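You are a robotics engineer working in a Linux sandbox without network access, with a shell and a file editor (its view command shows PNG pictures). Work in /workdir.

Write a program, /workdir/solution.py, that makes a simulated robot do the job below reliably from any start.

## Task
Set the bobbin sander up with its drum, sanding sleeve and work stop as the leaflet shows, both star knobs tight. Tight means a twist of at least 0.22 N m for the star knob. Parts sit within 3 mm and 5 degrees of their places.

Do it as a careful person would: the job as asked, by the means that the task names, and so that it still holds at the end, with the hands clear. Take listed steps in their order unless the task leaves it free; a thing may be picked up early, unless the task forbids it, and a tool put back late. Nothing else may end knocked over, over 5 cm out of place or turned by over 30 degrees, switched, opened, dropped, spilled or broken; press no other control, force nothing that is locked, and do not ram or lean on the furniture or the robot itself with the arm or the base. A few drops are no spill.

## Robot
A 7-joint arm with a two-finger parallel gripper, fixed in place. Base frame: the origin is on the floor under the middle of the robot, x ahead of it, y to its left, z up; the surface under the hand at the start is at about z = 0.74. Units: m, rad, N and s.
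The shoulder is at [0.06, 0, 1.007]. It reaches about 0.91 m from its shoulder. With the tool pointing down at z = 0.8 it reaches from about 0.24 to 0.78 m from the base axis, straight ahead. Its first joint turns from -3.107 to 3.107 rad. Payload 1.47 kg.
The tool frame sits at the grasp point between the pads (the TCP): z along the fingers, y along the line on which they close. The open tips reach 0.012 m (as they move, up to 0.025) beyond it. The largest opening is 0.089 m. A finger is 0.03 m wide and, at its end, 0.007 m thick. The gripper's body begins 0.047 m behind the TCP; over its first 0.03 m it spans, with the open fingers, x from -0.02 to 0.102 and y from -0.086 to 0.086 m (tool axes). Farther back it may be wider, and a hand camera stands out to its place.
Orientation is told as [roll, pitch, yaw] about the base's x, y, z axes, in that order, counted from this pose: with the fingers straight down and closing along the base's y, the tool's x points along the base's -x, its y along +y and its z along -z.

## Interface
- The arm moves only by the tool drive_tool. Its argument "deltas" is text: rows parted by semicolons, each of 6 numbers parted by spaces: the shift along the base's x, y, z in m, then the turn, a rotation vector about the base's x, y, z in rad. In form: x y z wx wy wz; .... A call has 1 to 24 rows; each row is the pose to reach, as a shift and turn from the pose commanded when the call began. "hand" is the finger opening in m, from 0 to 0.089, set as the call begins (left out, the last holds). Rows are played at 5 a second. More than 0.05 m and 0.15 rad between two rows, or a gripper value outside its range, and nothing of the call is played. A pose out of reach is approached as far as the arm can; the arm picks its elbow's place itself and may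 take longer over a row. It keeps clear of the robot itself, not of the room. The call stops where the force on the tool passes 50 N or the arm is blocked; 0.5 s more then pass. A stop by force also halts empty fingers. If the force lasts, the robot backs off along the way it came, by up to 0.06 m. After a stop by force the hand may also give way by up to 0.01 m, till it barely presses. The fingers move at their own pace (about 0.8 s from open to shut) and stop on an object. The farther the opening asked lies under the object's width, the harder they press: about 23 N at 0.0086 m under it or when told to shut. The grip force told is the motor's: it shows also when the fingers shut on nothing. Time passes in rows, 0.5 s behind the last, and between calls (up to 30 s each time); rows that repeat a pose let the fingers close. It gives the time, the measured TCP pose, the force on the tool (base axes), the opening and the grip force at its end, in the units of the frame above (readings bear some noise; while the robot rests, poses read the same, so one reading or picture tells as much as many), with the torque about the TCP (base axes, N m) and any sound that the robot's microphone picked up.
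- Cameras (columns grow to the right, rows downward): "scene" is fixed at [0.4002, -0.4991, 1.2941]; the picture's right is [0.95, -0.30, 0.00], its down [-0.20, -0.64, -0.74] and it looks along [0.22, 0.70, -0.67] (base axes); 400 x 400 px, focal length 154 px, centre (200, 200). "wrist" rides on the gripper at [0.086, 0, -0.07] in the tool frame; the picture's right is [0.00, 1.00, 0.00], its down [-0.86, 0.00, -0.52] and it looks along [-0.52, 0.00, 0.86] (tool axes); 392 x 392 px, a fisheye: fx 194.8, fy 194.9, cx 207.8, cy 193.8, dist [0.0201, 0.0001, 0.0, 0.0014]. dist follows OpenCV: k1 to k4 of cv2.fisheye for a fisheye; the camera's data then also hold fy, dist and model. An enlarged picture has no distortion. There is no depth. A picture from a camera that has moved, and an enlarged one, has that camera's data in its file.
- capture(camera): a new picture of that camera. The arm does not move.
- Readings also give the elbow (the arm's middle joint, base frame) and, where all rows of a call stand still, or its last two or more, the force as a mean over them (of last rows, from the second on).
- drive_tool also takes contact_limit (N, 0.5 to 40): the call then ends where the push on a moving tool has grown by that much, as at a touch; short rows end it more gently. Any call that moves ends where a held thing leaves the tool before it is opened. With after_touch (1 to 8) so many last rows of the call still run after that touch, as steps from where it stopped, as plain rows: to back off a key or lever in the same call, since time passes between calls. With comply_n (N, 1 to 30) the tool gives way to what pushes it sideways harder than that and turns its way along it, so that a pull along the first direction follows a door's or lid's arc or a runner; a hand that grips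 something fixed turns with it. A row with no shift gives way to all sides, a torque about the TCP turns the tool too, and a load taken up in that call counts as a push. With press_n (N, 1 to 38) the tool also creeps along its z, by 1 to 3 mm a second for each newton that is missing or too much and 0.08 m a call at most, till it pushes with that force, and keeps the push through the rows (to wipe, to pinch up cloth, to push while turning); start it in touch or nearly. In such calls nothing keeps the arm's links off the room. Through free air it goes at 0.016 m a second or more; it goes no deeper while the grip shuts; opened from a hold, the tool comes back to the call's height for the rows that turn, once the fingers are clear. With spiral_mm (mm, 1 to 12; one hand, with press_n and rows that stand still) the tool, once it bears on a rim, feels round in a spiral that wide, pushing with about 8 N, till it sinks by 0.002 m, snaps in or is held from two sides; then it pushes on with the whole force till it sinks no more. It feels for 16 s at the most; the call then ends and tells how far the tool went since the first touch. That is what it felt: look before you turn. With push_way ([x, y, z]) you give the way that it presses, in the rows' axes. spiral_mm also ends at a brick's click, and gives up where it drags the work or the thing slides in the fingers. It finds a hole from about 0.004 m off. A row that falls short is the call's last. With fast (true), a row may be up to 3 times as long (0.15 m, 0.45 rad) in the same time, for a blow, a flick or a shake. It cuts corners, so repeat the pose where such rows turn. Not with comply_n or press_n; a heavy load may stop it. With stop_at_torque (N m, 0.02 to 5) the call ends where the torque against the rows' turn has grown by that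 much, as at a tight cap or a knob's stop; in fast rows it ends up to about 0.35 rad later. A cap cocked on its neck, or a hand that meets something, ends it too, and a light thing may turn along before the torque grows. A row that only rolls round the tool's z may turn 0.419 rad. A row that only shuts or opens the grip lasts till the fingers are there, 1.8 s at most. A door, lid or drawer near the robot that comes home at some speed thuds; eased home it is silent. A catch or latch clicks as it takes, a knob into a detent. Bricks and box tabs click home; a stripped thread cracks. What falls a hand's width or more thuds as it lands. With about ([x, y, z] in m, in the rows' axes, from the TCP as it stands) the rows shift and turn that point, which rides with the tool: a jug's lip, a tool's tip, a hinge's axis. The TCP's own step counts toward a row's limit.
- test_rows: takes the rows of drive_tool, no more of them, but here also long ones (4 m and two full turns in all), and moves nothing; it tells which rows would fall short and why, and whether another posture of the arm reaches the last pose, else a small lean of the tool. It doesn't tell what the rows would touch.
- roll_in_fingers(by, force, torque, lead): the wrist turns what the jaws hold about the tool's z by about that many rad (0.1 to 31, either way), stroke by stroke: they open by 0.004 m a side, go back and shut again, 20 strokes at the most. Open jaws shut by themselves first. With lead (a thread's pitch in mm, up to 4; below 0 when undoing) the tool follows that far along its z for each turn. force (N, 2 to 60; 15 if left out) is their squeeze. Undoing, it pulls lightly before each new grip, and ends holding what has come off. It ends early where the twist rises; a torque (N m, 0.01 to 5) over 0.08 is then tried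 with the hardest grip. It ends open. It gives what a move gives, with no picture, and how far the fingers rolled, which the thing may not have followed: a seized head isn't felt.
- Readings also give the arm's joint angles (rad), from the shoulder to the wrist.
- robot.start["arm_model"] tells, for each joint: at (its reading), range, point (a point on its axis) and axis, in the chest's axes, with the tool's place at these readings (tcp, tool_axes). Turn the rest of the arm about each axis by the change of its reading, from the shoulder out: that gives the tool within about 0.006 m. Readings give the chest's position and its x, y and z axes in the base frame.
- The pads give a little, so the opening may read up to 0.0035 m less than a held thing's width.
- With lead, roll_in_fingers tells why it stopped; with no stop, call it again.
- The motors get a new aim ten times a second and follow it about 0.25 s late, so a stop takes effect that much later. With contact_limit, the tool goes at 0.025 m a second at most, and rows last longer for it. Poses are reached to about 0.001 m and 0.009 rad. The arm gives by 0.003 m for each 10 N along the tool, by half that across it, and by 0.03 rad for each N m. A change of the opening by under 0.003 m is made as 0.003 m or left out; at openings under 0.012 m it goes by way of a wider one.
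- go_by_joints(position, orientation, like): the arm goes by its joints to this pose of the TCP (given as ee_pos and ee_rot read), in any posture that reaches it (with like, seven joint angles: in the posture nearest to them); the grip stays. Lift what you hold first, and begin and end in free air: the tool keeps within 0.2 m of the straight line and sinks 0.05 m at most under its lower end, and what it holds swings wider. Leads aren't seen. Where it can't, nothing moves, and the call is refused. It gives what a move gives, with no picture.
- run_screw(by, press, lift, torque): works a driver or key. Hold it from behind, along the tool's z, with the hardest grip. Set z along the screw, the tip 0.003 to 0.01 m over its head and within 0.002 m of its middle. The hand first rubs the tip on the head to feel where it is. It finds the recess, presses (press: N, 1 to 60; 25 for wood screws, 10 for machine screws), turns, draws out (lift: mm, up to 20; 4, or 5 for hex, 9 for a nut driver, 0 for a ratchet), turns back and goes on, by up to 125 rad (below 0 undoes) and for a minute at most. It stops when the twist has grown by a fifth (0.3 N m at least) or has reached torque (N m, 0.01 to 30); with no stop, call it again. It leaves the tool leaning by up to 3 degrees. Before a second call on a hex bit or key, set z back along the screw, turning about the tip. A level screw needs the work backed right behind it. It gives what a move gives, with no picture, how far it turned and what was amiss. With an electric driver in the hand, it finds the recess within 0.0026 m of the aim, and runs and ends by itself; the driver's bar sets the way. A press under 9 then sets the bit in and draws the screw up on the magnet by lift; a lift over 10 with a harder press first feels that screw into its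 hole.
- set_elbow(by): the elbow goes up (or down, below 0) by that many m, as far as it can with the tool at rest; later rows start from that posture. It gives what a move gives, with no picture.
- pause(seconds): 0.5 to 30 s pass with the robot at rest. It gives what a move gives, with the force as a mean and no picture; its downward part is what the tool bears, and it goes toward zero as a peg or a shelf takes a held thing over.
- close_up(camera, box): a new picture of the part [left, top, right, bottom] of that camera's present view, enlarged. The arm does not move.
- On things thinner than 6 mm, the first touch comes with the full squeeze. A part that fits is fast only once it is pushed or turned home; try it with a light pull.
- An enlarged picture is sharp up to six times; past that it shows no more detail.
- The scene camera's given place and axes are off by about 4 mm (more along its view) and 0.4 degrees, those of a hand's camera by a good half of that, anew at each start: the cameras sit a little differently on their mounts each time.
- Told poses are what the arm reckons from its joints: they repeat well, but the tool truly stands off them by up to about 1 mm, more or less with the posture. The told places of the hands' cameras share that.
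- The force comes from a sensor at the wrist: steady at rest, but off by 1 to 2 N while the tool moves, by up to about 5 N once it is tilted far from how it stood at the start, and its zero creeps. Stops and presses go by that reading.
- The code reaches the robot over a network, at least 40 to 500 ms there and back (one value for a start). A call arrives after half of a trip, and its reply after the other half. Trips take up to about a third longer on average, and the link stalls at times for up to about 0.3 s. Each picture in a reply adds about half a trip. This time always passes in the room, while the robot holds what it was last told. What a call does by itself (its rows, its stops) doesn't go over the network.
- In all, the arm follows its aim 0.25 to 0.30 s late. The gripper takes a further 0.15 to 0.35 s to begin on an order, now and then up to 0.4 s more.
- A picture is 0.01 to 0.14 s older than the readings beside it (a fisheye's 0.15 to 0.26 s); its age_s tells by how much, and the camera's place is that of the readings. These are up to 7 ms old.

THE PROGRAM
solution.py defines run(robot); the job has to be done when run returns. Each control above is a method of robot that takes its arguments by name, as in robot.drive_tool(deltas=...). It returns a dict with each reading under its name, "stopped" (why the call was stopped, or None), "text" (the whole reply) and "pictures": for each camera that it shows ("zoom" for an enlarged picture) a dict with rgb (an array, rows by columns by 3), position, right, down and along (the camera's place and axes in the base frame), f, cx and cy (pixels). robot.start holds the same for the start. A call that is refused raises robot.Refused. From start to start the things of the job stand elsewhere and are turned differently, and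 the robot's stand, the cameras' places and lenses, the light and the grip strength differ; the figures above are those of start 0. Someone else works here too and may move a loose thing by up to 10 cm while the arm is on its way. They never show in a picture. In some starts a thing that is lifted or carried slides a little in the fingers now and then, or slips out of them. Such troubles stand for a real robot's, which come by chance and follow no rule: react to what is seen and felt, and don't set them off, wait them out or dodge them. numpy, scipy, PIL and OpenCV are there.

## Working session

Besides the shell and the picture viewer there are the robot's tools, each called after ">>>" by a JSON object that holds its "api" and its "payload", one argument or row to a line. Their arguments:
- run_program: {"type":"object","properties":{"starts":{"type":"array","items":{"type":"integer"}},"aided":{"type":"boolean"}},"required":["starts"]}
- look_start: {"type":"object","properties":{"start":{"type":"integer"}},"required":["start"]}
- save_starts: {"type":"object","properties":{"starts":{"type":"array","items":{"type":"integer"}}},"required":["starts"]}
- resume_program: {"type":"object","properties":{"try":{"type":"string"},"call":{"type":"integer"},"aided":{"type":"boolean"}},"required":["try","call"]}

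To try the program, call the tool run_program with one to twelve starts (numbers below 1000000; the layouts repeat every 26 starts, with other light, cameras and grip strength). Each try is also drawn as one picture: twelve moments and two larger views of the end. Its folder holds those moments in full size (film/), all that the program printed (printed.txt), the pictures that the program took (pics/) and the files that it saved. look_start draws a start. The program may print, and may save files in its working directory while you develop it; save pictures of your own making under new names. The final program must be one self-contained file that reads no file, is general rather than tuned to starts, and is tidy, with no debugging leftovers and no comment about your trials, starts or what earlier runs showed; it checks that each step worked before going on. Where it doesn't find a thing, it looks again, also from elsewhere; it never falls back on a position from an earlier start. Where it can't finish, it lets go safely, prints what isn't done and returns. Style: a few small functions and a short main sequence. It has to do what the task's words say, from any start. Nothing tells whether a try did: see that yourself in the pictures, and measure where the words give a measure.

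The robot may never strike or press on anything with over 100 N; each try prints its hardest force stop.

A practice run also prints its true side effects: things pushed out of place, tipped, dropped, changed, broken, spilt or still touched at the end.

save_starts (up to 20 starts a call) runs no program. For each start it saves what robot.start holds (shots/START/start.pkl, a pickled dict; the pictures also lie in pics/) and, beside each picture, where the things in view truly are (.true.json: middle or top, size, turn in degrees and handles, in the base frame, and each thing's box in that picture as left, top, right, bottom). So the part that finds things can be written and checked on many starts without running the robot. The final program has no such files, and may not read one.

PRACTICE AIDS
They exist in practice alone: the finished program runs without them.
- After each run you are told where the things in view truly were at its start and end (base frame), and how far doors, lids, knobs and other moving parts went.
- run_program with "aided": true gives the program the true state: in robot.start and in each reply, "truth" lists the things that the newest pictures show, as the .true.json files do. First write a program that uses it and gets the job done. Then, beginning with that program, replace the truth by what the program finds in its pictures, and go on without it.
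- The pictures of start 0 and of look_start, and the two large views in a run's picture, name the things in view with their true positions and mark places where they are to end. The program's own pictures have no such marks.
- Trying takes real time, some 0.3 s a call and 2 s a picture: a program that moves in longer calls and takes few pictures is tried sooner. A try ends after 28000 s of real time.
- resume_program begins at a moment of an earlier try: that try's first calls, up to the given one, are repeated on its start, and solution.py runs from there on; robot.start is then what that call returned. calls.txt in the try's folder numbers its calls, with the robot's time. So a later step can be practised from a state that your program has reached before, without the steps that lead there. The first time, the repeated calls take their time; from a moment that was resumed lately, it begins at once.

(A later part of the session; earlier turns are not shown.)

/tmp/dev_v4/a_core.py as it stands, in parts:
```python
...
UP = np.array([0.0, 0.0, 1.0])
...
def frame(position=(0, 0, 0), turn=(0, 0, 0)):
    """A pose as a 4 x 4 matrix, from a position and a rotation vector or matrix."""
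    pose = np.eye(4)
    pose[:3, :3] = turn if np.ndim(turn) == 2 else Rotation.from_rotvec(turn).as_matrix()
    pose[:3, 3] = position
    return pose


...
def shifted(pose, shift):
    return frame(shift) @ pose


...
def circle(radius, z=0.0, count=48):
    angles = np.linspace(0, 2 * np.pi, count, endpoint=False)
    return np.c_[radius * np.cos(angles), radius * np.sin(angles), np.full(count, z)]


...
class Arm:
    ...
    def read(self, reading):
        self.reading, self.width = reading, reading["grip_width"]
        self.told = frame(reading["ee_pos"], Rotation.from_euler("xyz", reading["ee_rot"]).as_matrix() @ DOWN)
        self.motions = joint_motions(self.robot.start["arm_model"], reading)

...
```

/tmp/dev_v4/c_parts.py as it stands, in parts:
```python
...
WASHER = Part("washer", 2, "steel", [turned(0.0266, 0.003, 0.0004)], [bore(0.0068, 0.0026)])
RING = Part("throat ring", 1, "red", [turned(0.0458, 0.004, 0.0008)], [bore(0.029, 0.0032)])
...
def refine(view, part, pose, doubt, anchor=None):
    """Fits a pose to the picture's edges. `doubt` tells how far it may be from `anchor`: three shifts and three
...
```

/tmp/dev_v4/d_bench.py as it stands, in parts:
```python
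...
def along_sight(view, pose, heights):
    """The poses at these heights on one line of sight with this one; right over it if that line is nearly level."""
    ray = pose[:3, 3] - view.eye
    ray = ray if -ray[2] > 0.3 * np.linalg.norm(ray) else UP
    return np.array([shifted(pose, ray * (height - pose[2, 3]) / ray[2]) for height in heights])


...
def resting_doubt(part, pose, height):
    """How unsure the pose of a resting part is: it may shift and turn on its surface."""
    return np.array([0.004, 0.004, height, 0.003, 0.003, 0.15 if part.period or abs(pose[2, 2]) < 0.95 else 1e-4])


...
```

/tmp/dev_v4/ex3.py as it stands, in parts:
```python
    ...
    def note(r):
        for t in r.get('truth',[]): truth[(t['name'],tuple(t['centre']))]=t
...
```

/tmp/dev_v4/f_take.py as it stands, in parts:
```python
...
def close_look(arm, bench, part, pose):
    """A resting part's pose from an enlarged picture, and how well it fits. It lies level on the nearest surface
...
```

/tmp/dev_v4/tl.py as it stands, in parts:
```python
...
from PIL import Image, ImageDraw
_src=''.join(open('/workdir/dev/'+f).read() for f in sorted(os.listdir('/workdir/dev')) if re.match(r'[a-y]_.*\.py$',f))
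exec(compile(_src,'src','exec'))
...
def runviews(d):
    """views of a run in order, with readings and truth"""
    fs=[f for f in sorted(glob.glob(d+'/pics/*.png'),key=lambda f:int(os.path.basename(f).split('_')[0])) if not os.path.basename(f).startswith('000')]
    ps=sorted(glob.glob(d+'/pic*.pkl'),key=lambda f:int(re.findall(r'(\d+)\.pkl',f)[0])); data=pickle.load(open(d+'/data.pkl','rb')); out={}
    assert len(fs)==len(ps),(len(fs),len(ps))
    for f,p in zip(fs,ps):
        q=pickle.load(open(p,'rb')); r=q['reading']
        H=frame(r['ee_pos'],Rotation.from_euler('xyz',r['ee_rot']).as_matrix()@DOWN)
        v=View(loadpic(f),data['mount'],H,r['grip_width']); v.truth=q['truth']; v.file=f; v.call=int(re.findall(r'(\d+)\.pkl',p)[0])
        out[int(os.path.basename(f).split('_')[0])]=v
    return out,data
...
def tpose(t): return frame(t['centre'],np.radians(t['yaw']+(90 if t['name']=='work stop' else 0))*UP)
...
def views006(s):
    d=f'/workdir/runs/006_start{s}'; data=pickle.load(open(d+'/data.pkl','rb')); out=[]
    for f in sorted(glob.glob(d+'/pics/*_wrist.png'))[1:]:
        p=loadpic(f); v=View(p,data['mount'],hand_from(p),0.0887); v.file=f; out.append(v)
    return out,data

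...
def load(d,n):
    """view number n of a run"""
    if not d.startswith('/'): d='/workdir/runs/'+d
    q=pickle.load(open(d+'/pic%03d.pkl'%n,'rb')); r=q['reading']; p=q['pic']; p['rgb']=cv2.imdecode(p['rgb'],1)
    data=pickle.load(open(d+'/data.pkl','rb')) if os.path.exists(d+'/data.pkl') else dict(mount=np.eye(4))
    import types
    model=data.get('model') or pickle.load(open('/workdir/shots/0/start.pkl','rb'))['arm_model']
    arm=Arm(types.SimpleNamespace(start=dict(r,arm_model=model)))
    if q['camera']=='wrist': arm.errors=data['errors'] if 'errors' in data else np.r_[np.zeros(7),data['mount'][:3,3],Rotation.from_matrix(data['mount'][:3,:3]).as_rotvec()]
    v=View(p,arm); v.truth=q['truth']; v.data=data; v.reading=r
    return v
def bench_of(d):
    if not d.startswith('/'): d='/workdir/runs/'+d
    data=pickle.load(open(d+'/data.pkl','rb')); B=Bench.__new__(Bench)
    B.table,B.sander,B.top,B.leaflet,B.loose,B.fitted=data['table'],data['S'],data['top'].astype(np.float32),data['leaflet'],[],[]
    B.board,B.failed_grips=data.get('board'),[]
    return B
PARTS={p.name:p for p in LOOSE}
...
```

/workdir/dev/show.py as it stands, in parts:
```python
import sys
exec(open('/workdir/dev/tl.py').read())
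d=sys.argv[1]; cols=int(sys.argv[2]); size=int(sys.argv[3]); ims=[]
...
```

View /tmp/a.png

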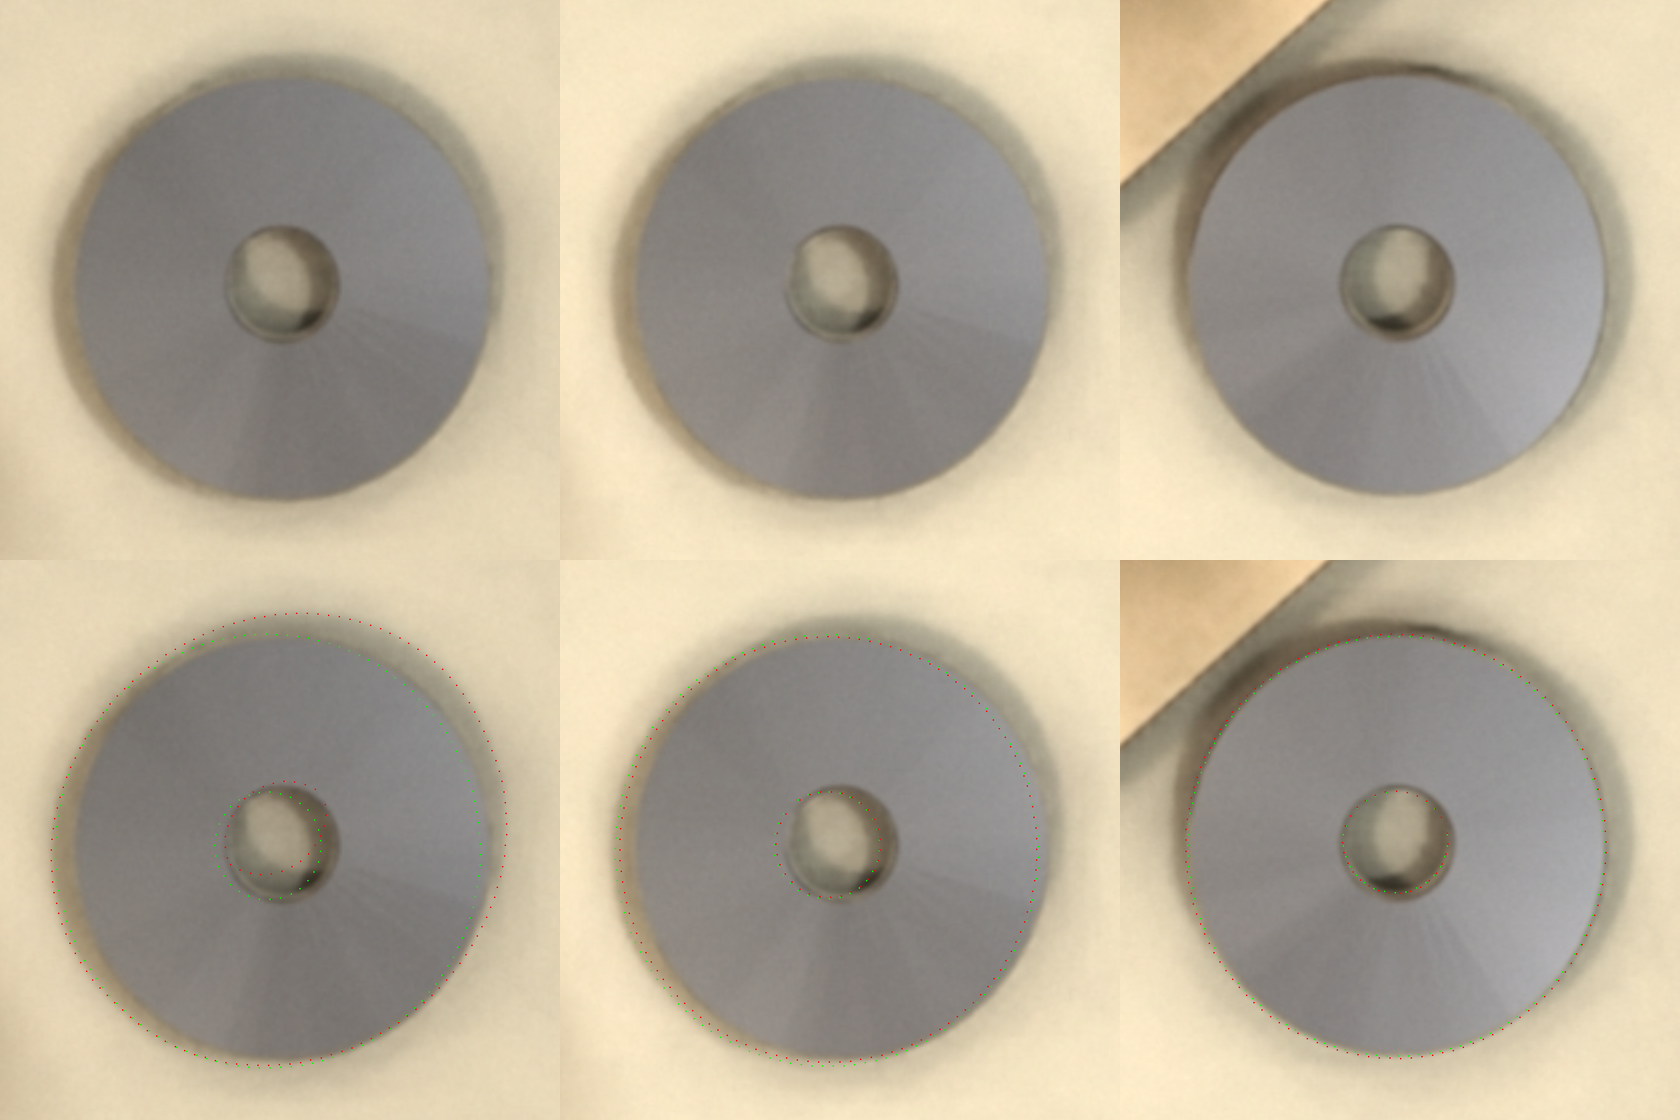

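```bash
cd /workdir; cat > /tmp/cl.py <<'E'
# close_look on stored pictures of level parts, from disturbed guesses
import sys,types,collections
exec(open('/workdir/dev/tl.py').read().replace('/workdir/dev',sys.argv[1]))
np.set_printoptions(precision=4,suppress=True,linewidth=200)
want=sys.argv[2].split(','); N=int(sys.argv[3]); res=collections.Counter(); qs=collections.defaultdict(list); t0=time.time()
for d in sorted(sum([glob.glob('/workdir/runs/'+g) for g in sys.argv[4:]],[])):
    if not os.path.exists(d+'/data.pkl'): continue
    B=bench_of(d); done=set()
    for f in sorted(glob.glob(d+'/note*.pkl')):
        q=pickle.load(open(f,'rb')); t=q['true']; n=int(re.findall(r'note(\d+)',f)[0])
        if q['tag'] not in('close','between','unseen') or not t or t['tilt']>1 or q['part'].split()[-1] not in want: continue
        if np.linalg.norm((q['pose'][:3,3]-t['centre'])[:2])>0.004 or (q['tag']=='between' and q['quality']<0.2): continue
        key=(q['tag'],q['part'],tuple(np.round(t['centre'],2)))
        if key in done: continue
        done.add(key); part=PARTS[q['part']]
        z=load(d,n); k=n-1
        while not os.path.exists(d+'/pic%03d.pkl'%k) or load(d,k).dist is None: k-=1
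        arm=types.SimpleNamespace(zoom=lambda p:z,wide=load(d,k))
        base=frame(np.r_[q['pose'][:2,3],t['centre'][2]],np.arctan2(q['pose'][1,0],q['pose'][0,0])*UP) if q['pose'][2,2]>0.99 and q['quality']>0.5 else tpose(t)
        ref=max((refine(z,part,shifted(base,o),resting_doubt(part,base,0.002)) for o in np.r_[[(0,0,0)],circle(0.0012,count=6)]),key=lambda x:x[1])
        refp=along_sight(z,ref[0],[t['centre'][2]])[0]
        rng=np.random.default_rng(n)
        for i in range(N):
            g=shifted(refp,np.r_[rng.normal(0,0.0012,2),0]); g=along_sight(z,g,[g[2,3]+rng.normal(0,0.002 if part in (WASHER,RING) else 0.0005)])[0]
            p,qq=close_look(arm,B,part,g); e=p[:3,3]-refp[:3,3]
            out='tilt' if abs(p[2,2])<0.995 else 'height' if abs(e[2])>0.003 else 'off' if np.linalg.norm(e[:2])>0.001 else 'lowq' if qq<0.45 else 'ok'
            res[q['part'],out]+=1; qs[q['part']].append(qq)
            if out!='ok': print(d.split('/')[-1],n,q['tag'],q['part'],out,np.round(e*1000,1),round(qq,2),'ref',round(ref[1],2),'from',np.round((g-refp)[:3,3]*1000,1),flush=True)
print(sorted(res.items()),round(time.time()-t0)); print({k:np.percentile(v,[0,2,10,50]).round(2) for k,v in qs.items()})
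E
python3 /tmp/cl.py /workdir/dev washer 3 '065_*' '06[012]_*' 2>&1 | tail -60
```

```text
061_start49 72 close washer tilt [ 0.2  0.7 11.6] 0.75 ref 0.6 from [-1.1 -0.1  1.2]
061_start49 72 close washer tilt [ 0.2  0.7 11.4] 0.75 ref 0.6 from [-2.2 -1.6 -1.9]
061_start49 72 close washer tilt [ 0.2  0.7 12. ] 0.74 ref 0.6 from [1.2 1.3 0.6]
062_start3 311 close washer tilt [ 0.3  0.9 11.4] 0.79 ref 0.71 from [0.5 0.9 0.1]
062_start49 70 close washer tilt [ 0.2  0.4 11.1] 0.76 ref 0.6 from [ 0.  -1.3  1.8]
062_start49 70 close washer tilt [ 0.2  0.4 10.9] 0.76 ref 0.6 from [-0.7  1.8 -2.9]
062_start49 70 close washer tilt [ 0.2  0.5 11.4] 0.76 ref 0.6 from [ 0.7 -0.1  1.4]
065_start56 99 close washer tilt [ 2.7 -0.2 24.1] 0.73 ref 0.43 from [ 0.1 -0.6  0.1]
065_start56 99 close washer tilt [ 2.7 -0.2 24. ] 0.72 ref 0.43 from [ 1.  -2.1  3.4]
065_start56 99 close washer tilt [ 2.7 -0.2 23.8] 0.71 ref 0.43 from [-0.6 -0.7 -2.1]
[(('washer', 'ok'), 503), (('washer', 'tilt'), 10)] 563
{'washer': array([0.45, 0.64, 0.71, 0.83])}
```

```bash
cd /workdir; ls; wc -l dev/*.py solution.py /tmp/final_v4.py; diff -r /tmp/dev_v4 dev | head
```

```text
__pycache__
dev
pics
runs
shots
solution.py
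start0
   355 dev/a_core.py
   146 dev/b_sander.py
    56 dev/base0.py
   144 dev/c_parts.py
   283 dev/d_bench.py
    49 dev/dbg.py
    96 dev/e_moves.py
     8 dev/ends.py
    26 dev/ex1.py
    23 dev/ex10.py
    23 dev/ex11.py
    28 dev/ex12.py
     5 dev/ex13.py
    37 dev/ex14.py
    36 dev/ex15.py
     8 dev/ex16.py
    19 dev/ex17.py
    27 dev/ex2.py
    29 dev/ex3.py
    72 dev/ex4.py
    10 dev/ex5.py
    16 dev/ex6.py
    33 dev/ex7.py
    32 dev/ex8.py
    26 dev/ex9.py
    24 dev/expo.py
   344 dev/f_take.py
   256 dev/g_fit.py
    32 dev/lay.py
    20 dev/lint.py
    37 dev/meas1.py
     9 dev/pics.py
     9 dev/show.py
    61 dev/syn.py
    70 dev/tl.py
    12 dev/tools.py
    19 dev/z_main.py
  1692 solution.py
  1619 /tmp/final_v4.py
  5791 total
Only in dev: ex17.py
```

```bash
cd /workdir; cat dev/c_parts.py dev/d_bench.py
```

```text
# ---------------------------------------------------------------- the parts
# A part's frame lies at its middle, with z up as it is fitted.

class Part:
    """A part's look: convex `pieces` give its outline, and `bores` are its holes, each by its two rims.
    It looks the same after a turn by `period` (0 if it is round); `tilts` are the ways it can lie."""

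    def __init__(self, name, count, colour, pieces, bores, period=0, tilts=(0,)):
        self.name, self.count, self.colour, self.pieces, self.bores = name, count, colour, pieces, bores
        self.period, self.tilts = period, tilts
        self.points = np.concatenate(pieces)
        self.half = np.abs(self.points).max(0)
        bulk = np.concatenate([self.points * (x, y, 1) for x, y in product((1, 0.66, 0.33, 0), (1, 0.5))])
        self.bulk = bulk[::len(bulk) // 400 * 2 + 1]


def turned(radius, half, chamfer):
    """The edges of a chamfered cylinder."""
    return np.concatenate([circle(radius - inset, side * (half - chamfer + inset), 72)
                           for inset in (0, chamfer) for side in (-1, 1)])


def bore(radius, half, x=0.0):
    return np.array([circle(radius, side * half) + (x, 0, 0) for side in (-1, 1)])


def star(scale, z):
    """The six-lobed outline of a knob's head."""
    points = circle(1.0, 0.0, 72)
    radius = 0.0186 + 0.0016 * np.cos(6 * np.arctan2(points[:, 1], points[:, 0]))
    return points * (scale * radius)[:, None] + z * UP


def oblong(half_x, half_y, z):
    corners = np.array([[-1, -1], [1, -1], [1, 1], [-1, 1]]) * (half_x, half_y)
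    return np.c_[corners, np.full(4, z)]


WASHER = Part("washer", 2, "steel", [turned(0.0266, 0.003, 0.0004)], [bore(0.0068, 0.0026)])
RING = Part("throat ring", 1, "red", [turned(0.0458, 0.004, 0.0008)], [bore(0.029, 0.0032)])
SUNK_RING = Part("throat ring", 1, "red", [circle(0.0467, 0.004)], RING.bores)
DRUM = Part("rubber drum", 1, "black", [turned(0.024, 0.045, 0.0015)], [bore(0.007, 0.0438)], 0, (0, np.pi / 2))
SLEEVE = Part("sanding sleeve", 1, "brown", [turned(0.027, 0.0448, 0.0)], [bore(0.025, 0.0448)], 0, (0, np.pi / 2))
KNOB = Part("star knob", 2, "black",
            [np.r_[star(0.91, 0.0135), star(1, 0.011), star(1, 0.002), star(0.88, -0.001)],
             np.r_[circle(0.0105, -0.0135), circle(0.0105, -0.001)]], [], np.pi / 3,
            (0, 0.92, 1.1, np.pi / 2, np.pi))
STOP = Part("work stop", 1, "wood", [np.r_[oblong(0.07, 0.019, -0.011), oblong(0.07, 0.019, 0.011)]],
            [bore(0.0045, 0.011, side * HOLE_SPACING / 2) for side in (-1, 1)], np.pi, (0, np.pi / 2))


# ---------------------------------------------------------------- fitting a part to a picture

def along_polygon(view, pose, corners, spacing):
    """Points about `spacing` pixels apart on a closed polygon, and its outward normals in the picture."""
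    closed = np.r_[corners, corners[:1]]
    run = np.r_[0, np.cumsum(np.linalg.norm(np.diff(view.project(apply(pose, closed)), axis=0), axis=1))]
    marks = np.linspace(0, run[-1], int(np.clip(run[-1] / spacing, 8, 160)), endpoint=False)
    points, ahead = (np.stack([np.interp(at, run, axis) for axis in closed.T], 1) for at in (marks, marks + 0.2))
    way = view.project(apply(pose, ahead)) - view.project(apply(pose, points))
    return points, np.c_[way[:, 1], -way[:, 0]] / (np.linalg.norm(way, axis=1, keepdims=True) + 1e-12)


def depth_in(view, pose, shape, points):
    """How many pixels these points lie within the outline of a convex shape, both in a part's frame."""
    outline = cv2.convexHull(view.project(apply(pose, shape)).astype(np.float32))
    return np.array([cv2.pointPolygonTest(outline, tuple(pixel), True) for pixel in view.project(apply(pose, points))])


def contour(view, part, pose):
    """The edges that a part in this pose would show: points in its frame, and normals in the picture."""
    spacing = 2 if view.dist is not None else 4
    curves = []
    for piece in part.pieces:
        order = cv2.convexHull(view.project(apply(pose, piece)).astype(np.float32), returnPoints=False)[:, 0]
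        points, normals = along_polygon(view, pose, piece[order], spacing)
        free = np.all([(depth_in(view, pose, other, points) < -1) | (other is piece) for other in part.pieces], axis=0)
        curves.append((points[free], normals[free]))
    for rims in part.bores:
        near, far = rims if apply(inverse(pose), view.eye)[2] < 0 else rims[::-1]
        edges = [along_polygon(view, pose, rim, spacing) for rim in (near, far)]
        through = [depth_in(view, pose, other, points) > 0 for other, (points, _) in zip((far, near), edges)]
        if np.concatenate(through).mean() > 0.3:
            curves += [(points[free], normals[free]) for (points, normals), free in zip(edges, through)]
        elif apply(inverse(pose), view.eye)[2] / near[0, 2] > 1.5:
            curves.append(edges[0])
    points, normals = (np.concatenate(column) for column in zip(*curves))
    keep = view.shows(apply(pose, points))
    return points[keep], normals[keep]


def edge_strength(image, pixels, normals, stride):
    """The colour change across each point, relative to the brightness there."""
    outer, inner = (lookup(image, pixels + side * stride * normals) for side in (1, -1))
    return np.linalg.norm(outer - inner, axis=-1) / (np.linalg.norm(outer + inner, axis=-1) / 2 + 60)


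def nearest_edges(image, pixels, normals, reach):
    """How far along each normal the clearest nearby edge lies, in pixels, and how clear it is from 0 to 1."""
    offsets = np.arange(-reach - 0.5, reach + 0.6, 0.5)
    line = pixels[:, None] + normals[:, None] * offsets[:, None]
    slope = np.linalg.norm(lookup(image, line + normals[:, None]) - lookup(image, line - normals[:, None]), axis=-1)
    peaks = (slope[:, 1:-1] >= slope[:, :-2]) & (slope[:, 1:-1] > slope[:, 2:])
    merit = np.sqrt(slope[:, 1:-1]) * peaks * np.exp(-0.5 * (offsets[1:-1] / reach) ** 2)
    best, row = merit.argmax(1) + 1, np.arange(len(pixels))
    offset = offsets[best] + 0.5 * np.clip(summit(*(slope[row, best + k] for k in (-1, 0, 1))), -1, 1)
    clear = ramp(edge_strength(image, pixels + normals * offset[:, None], normals, 1.5), 0.03, 0.12)
    return offset, clear * peaks.any(1)


def best_match(view, part, poses):
    """Of several nearby poses, the one whose contour lies best on the picture's edges."""
    points, normals = contour(view, part, poses[len(poses) // 2])
    if len(points) < 10:
        return poses[len(poses) // 2]
    stride = 1.2 if view.dist is not None else 2.5
    image = cv2.GaussianBlur(view.rgb, (0, 0), 0.6 * stride)
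    pixels = view.project(apply_all(poses, points))
    return poses[np.tanh(edge_strength(image, pixels, normals, stride) / 0.2).mean(1).argmax()]


def refine(view, part, pose, doubt, anchor=None):
    """Fits a pose to the picture's edges. `doubt` tells how far it may be from `anchor`: three shifts and three
    turns in the room's axes. Gives the pose and the share of its contour that lies on edges."""
    anchor = pose if anchor is None else anchor
    image = cv2.GaussianBlur(view.rgb, (0, 0), 0.8)
    for reach in (3, 2, 2, 1.5) if view.dist is not None else (8, 6, 4, 3, 2):
        points, normals = contour(view, part, pose)
        if len(points) < 10:
            return pose, 0.0
        pixels = view.project(apply(pose, points))
        offset, clear = nearest_edges(image, pixels, normals, reach)
        slopes = np.stack([np.sum((view.project(apply(nudged(pose, 1e-5 * axis), points)) - pixels) * normals, 1)
                           for axis in np.eye(6)], 1) / 1e-5
        strayed = np.r_[pose[:3, 3] - anchor[:3, 3], turn_between(anchor, pose)]
        change = np.zeros(6)
        for _ in range(4):
            weight = 0.3 * clear / (1 + ((offset - slopes @ change) / (0.3 * reach)) ** 2)
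            change = np.linalg.solve(slopes.T @ (slopes * weight[:, None]) + np.diag(np.power(doubt, -2.0)),
                                     slopes.T @ (weight * offset) - strayed / np.square(doubt))
        pose = nudged(pose, change)
    return pose, float(np.mean(clear * (np.abs(offset - slopes @ change) < 0.6 * reach)))


# ---------------------------------------------------------------- finding things on the bench

CELL = 0.002
MAP_CORNER = np.array([-0.2, -0.7])
MAP_SHAPE = (850, 700)
SPOTS = grid(*(low + np.arange(0, count, 2) * CELL for low, count in zip(MAP_CORNER, MAP_SHAPE[::-1])), [TABLE_Z])
RACK_HEIGHT = 0.022
BOARD = ([oblong(0.078, 0.0875, 0.012)] + [circle(0.012) + (x, -0.0545, RACK_HEIGHT) for x in (-0.044, 0.044)]
         + [oblong(0.004, 0.042, RACK_HEIGHT) + (x, 0.042, 0) for x in (-0.024, 0.024)])
LEAFLET_SLOPE = np.array([0.186, 0.0, 0.265])
LEAFLET_HALF = np.array([0.0, 0.21, 0.0])
LOOSE = (RING, STOP, SLEEVE, DRUM, KNOB, WASHER)

Thing = namedtuple("Thing", "part pose")


def cells(points):
    """Where points lie on the maps of the bench, as pixel positions."""
    return (np.asarray(points)[..., :2] - MAP_CORNER) / CELL + 0.5


def heights_at(heights, points):
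    column, row = np.clip(cells(points).astype(int), 0, np.array(MAP_SHAPE[::-1]) - 1).T
    return heights[row, column]


def paint(image, pixels, value):
    """Fills the convex outline of some pixel positions."""
    outline = cv2.convexHull(np.clip(pixels - 0.5, -5000, 5000).astype(np.float32))
    cv2.fillConvexPoly(image, np.round(outline).astype(np.int32), float(value))


def table_top(views, table):
    """A map of the table top: the outline of the largest stretch of its colour."""
    seen = np.max([view.sample(colour_map(view, table, "table"), SPOTS) * view.shows(SPOTS) for view in views], 0)
    seen = cv2.erode((seen > 0.5).astype(np.uint8).reshape(-1, MAP_SHAPE[0] // 2), np.ones((5, 5), np.uint8))
    labels = cv2.connectedComponents(seen)[1].ravel()
    top = np.zeros(MAP_SHAPE, np.float32)
    paint(top, cells(SPOTS[labels == np.bincount(labels)[1:].argmax() + 1]), 1)
    return top


def leaflet_face(heights, sides):
    """Points on the leaflet, by shares of its slope and of its half width."""
    return grid(heights, sides) @ [LEAFLET_SLOPE, LEAFLET_HALF]


def find_leaflet(views, table, sander):
    """The pose of the middle of the leaflet's lower edge, which stands somewhere behind the sander."""
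    heights, sides = np.linspace(0.04, 0.7, 10), np.linspace(-0.95, 0.95, 15)
    inner = np.r_[leaflet_face([0.03], sides), leaflet_face(heights, [-0.96, 0.96]), leaflet_face([0.2, 0.5], sides)]
    outer = np.r_[leaflet_face([-0.03, -0.1], sides), leaflet_face(heights, [-1.06, 1.06])]
    papers = [colour_map(view, table, "paper") for view in views]
    for view, paper in zip(views, papers):
        paint(paper, view.project(apply(sander, PLATE)), 0)
    best = np.array([0.2, 0.0, 0.0])
    for spans in ((0.1, 0.2, 0.5), (0.02, 0.04, 0.1), (0.005, 0.01, 0.02)):
        tries = best + grid(*(np.linspace(-span, span, 13) for span in spans))
        poses = np.array([sander @ frame((x, y, -PLATE_HEIGHT), yaw * UP) for x, y, yaw in tries])
        score = sum(sign * view.sample(paper, apply_all(poses, points)).sum(1)
                    for view, paper in zip(views, papers) for sign, points in ((1, inner), (-1, outer)))
        best = tries[score.argmax()]
    return poses[score.argmax()]


def find_board(things):
    """The pose of the parts board, if the ring and the washers are seen at their places on it; else None."""
    rings, washers = ([pose[:2, 3] for part, pose in things if part is kind] for kind in (RING, WASHER))
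    if len(rings) + len(washers) < 3:
        return None
    way = rings[0] - np.mean(washers, axis=0)
    if abs(np.hypot(*way) - 0.0975) > 0.008 or abs(np.hypot(*np.subtract(*washers)) - 0.088) > 0.008:
        return None
    return frame((*(rings[0] - 0.44 * way), TABLE_Z), np.arctan2(-way[0], way[1]) * UP)


def rest_turns(part, tilt):
    """The ways in which a part can be turned when it rests on a level surface at this tilt. A knob that is tilted
    by less than a radian rests on one lobe, else on two."""
    span = part.period if tilt in (0, np.pi) else 2 * np.pi if part is KNOB else np.pi
    return [Rotation.from_euler("zyz", [part.period / 2 if tilt > 1 else 0, tilt, yaw]).as_matrix()
            for yaw in np.arange(0, max(span - 0.01, 0.01), 0.1 if part is STOP else 0.2)]


def on_plate(points):
    """Which of these middles of flat parts lie as high as on the sander's plate."""
    return points[..., 2] > TABLE_Z + PLATE_HEIGHT + 0.002


def outline_score(view, likeness, corners, camouflaged):
    """For each set of corners: the share of its outline that lies on an edge with the part's colour inside and
    another outside; the latter counts less where it is camouflaged, as steel is on the plate."""
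    outmost = (view.project(corners) @ circle(1, count=16)[:, :2].T).argmax(1)
    starts = np.take_along_axis(corners, outmost[..., None], 1)
    marks = view.project(np.linspace(starts, np.roll(starts, -1, 1), 7, axis=2)[:, :, 1::2])
    sides = marks[:, :, -1] - marks[:, :, 0]
    lengths = np.linalg.norm(sides, axis=-1) + 1e-9
    stride = np.maximum(1.5, 0.003 * view.focal[0] / np.linalg.norm(corners[:, 0] - view.eye, axis=1))
    normals = (sides[..., ::-1] * (1, -1) / lengths[..., None] * stride[:, None, None])[:, :, None]
    merit = lookup(likeness, marks - normals) * np.tanh(edge_strength(view.rgb, marks, normals, 1) / 0.12)
    merit *= 1 - lookup(likeness, marks + normals) * np.where(camouflaged, 0.25, 0.4)[:, None, None]
    return np.average(merit.mean(2), axis=1, weights=lengths)


def in_sight(view, points, slant=1.2):
    """Which points a wide view shows near and steeply enough for finding a part there."""
    rays = points - view.eye
    return view.shows(points) & (np.hypot(rays[..., 0], rays[..., 1]) < -slant * rays[..., 2])


def along_sight(view, pose, heights):
    """The poses at these heights on one line of sight with this one; right over it if that line is nearly level."""
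    ray = pose[:3, 3] - view.eye
    ray = ray if -ray[2] > 0.3 * np.linalg.norm(ray) else UP
    return np.array([shifted(pose, ray * (height - pose[2, 3]) / ray[2]) for height in heights])


def best_rest(view, likeness, part, tilt, supports):
    """The pose of a part resting at this tilt that suits the picture best, and its score."""
    blobs = np.zeros(likeness.shape, np.uint8)
    cv2.drawContours(blobs, cv2.findContours((likeness > 0.4).astype(np.uint8), cv2.RETR_EXTERNAL,
                                             cv2.CHAIN_APPROX_SIMPLE)[0], -1, 1, -1)
    corners, turns = part.points[::max(1, len(part.points) // 50)], rest_turns(part, tilt)
    middles = supports - (part.points @ turns[0][2]).min() * UP
    middles = middles[view.sample(blobs, middles) > 0]
    middles = middles[in_sight(view, middles, 1.0 if tilt else 1.2)]
    best, found = 0.0, None
    for turn in turns:
        spots = middles[view.sample(blobs, middles[:, None] + 0.5 * corners[::3] @ turn.T).mean(1) > 0.8]
        if len(spots):
            camouflaged = on_plate(spots) & (part is WASHER)
            scores = outline_score(view, likeness, spots[:, None] + corners @ turn.T, camouflaged)
            if scores.max() > best:
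                best, found = scores.max(), frame(spots[scores.argmax()], turn)
    return found, best


def resting_doubt(part, pose, height):
    """How unsure the pose of a resting part is: it may shift and turn on its surface."""
    return np.array([0.004, 0.004, height, 0.003, 0.003, 0.15 if part.period or abs(pose[2, 2]) < 0.95 else 1e-4])


def settle(view, part, pose):
    """Fits a resting part to a picture; a flat one may also lie on pegs or rails."""
    racked = part in (WASHER, RING) and not (view.dist is not None and on_plate(pose[:3, 3]))
    doubt = resting_doubt(part, pose, 0.004 if racked else 0.0005)
    if racked and view.dist is not None:
        pose = refine(view, part, pose, doubt)[0]
        pose = best_match(view, part, along_sight(view, pose, TABLE_Z + np.arange(0.003, 0.034, 0.002)))
    if part is KNOB:
        pose = refine(view, part, pose, doubt)[0]
        fits = [refine(view, part, pose @ frame(turn=yaw * UP), doubt) for yaw in (-0.35, 0, 0.35)]
        return max(fits, key=lambda fit: fit[1])
    return refine(view, part, pose, doubt)


def likeliest(view, likeness, part, supports):
    """The likeliest pose of a part on one of these spots, standing rather than lying, and whether it is sure."""
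    best, found, sure = 0.0, None, False
    for tilt in part.tilts:
        handicap = 0.1 if tilt else 0
        pose, score = best_rest(view, likeness, part, tilt, supports) if best < 1.75 else (None, 0)
        if score >= 0.5:
            pose, quality = settle(view, part, pose)
            L("    spot", part.name, pose[:3, 3], round(pose[2, 2], 2), round(score, 2), round(quality, 2))  #D
            if score + quality - handicap > best:
                best, found = score + quality - handicap, pose
                sure = bool(quality > 0.45 and score + quality > (1.4 if part is KNOB else 1.15))
    return found, sure


def leaning(views, part, pose, lifts=(0,)):
    """The best fit to these pictures of a part that leans on something, and may lie higher by one of `lifts`."""
    fits = []
    for guess, turn in product(along_sight(views[0], pose, pose[2, 3] + np.array(lifts)),
                               np.r_[[(0, 0, 0)], circle(0.25, count=8)]):
        fit = nudged(guess, np.r_[0, 0, 0, turn]), 0
        for view in views:
            fit = refine(view, part, fit[0], np.array([0.008, 0.008, 0.008, 0.15, 0.15, 0.15]))
        fits.append(fit)
    return max(fits, key=lambda fit: fit[1])


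def by_outline(view, part, ground, spot):
    """The likeliest pose of a flat, round part that lies or leans near a spot, whatever its colour."""
    steps, fits = np.linspace(-0.04, 0.04, 33), []
    for turn in np.r_[[(0, 0, 0)], circle(0.28, count=8), circle(0.56, count=16)]:
        tilted = frame(turn=turn)
        foot = min(apply(tilted, part.points), key=lambda point: point[2])
        feet = spot + foot + grid(steps, steps, [0])
        feet[:, 2] = heights_at(ground, feet)
        pose = best_match(view, part, np.array([shifted(tilted, one - foot) for one in feet]))
        fits.append(refine(view, part, pose, np.array([0.004, 0.004, 0.002, 0.1, 0.1, 0.1])))
    return max(fits, key=lambda fit: fit[1])[0]


class Bench:
    """What is known about the table and all that stands on it."""

    def __init__(self, table, sander, views):
        self.table, self.sander = table, sander
        self.top = table_top(views, table)
        self.leaflet = find_leaflet(views, table, sander)
        self.board = None
        self.loose, self.fitted, self.failed_grips = [], [], []

    def ground(self, part):
        """A map of the heights of all that a part may have come to rest on."""
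        return self.relief([thing for thing in self.loose + self.fitted if thing.part is STOP and part is not STOP])

    def supports(self, part):
        """The spots on which a part may rest: on the plate, on the table, on a flat thing or, if it is flat itself,
        on the rack of the parts board."""
        spots = SPOTS[lookup(self.top, cells(SPOTS)) > 0]
        under_plate = np.all(np.abs(apply(inverse(self.sander), spots)[:, :2]) < PLATE_HALF, axis=1)
        floor = spots + np.outer(under_plate, PLATE_HEIGHT * UP)
        if part in (WASHER, RING):
            return np.r_[floor, spots[~under_plate] + RACK_HEIGHT * UP]
        steps = heights_at(self.ground(part), spots) - floor[:, 2]
        return np.r_[floor, (floor + np.outer(steps, UP))[(steps > 0.01) & (steps < 0.024)]]

    def spot(self, view):
        """The loose parts that a wide view shows for sure, and those that it may show."""
        free = np.ones(view.rgb.shape[:2], np.float32)
        for side in np.arange(-1, 1, 0.1):
            paint(free, view.project(apply(self.leaflet, leaflet_face(np.linspace(0.03, 1, 9), [side, side + 0.1]))), 0)
        for part, pose in self.fitted:
            if part is not RING:
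                paint(free, view.project(apply(pose, part.points)), 0)
        found, guessed = [], []
        for part in LOOSE:
            likeness, supports = colour_map(view, self.table, part.colour), self.supports(part)
            if part is STOP and self.board is not None:
                paint(likeness, view.project(apply(self.board, BOARD[0])), 0)
            missing, doubtful = self.left(part), 0
            while missing and doubtful < (3 if part is WASHER else 2):
                pose, sure = likeliest(view, likeness * free, part, supports)
                if pose is None:
                    break
                paint(free if sure else likeness, view.project(apply(pose, part.points)), 0)
                (found if sure else guessed).append(Thing(part, pose))
                missing, doubtful = missing - sure, doubtful + (not sure)
        return found, guessed

    def update(self, view, seen):
        """Takes in what was seen in a wide view; what it does not show is remembered."""
        board = find_board(seen)
        self.board = self.board if board is None else board
        unseen = [old for old in self.loose
                  if not any(new.part is old.part and distance(new.pose, old.pose) < 0.04 for new in seen)]
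        known = seen + sorted(unseen, key=lambda thing: in_sight(view, thing.pose[:3, 3]))
        self.loose = [thing for part in LOOSE for thing in [one for one in known if one.part is part][:self.left(part)]]

    def left(self, part):
        return part.count - sum(thing.part is part for thing in self.fitted)

    def known(self, part):
        return [thing for thing in self.loose if thing.part is part]

    def forget(self, thing):
        self.loose = [other for other in self.loose if other.part is not thing.part
                      or distance(other.pose, thing.pose) > 0.03]

    def others(self, thing):
        """All parts but this one."""
        return [other for other in self.loose + self.fitted if distance(other.pose, thing.pose) > 0.015]

    def clearance(self, things, floor=TABLE_Z):
        """A map of how far each spot of the surface at this height lies from its edge and from all that is on it."""
        bare = (np.abs(self.relief(things) - floor) < 0.002) & (self.top > 0)
        return CELL * cv2.distanceTransform(bare.astype(np.uint8), cv2.DIST_L2, 5)

    def relief(self, things):
        """A map of heights: the table, the sander, the leaflet, the parts board and these things."""
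        posts = [circle(radius) + tip for radius, tip in ((0.0065, SPINDLE_TIP), (0.004, STUD_TIP), (0.004, PIN_TIP))]
        shapes = [apply(self.sander, points) for points in [PLATE] + posts]
        shapes += [apply(self.leaflet, leaflet_face([low, low + 0.05], [-1.04, 1.04])) for low in np.arange(0, 1, 0.05)]
        shapes += [apply(self.board, points) for points in BOARD if self.board is not None]
        shapes += [apply(pose, part.points) for part, pose in things]
        heights = np.full(MAP_SHAPE, TABLE_Z, np.float32)
        for points in sorted(shapes, key=lambda points: points[:, 2].max()):
            paint(heights, cells(points), points[:, 2].max())
        return heights
```

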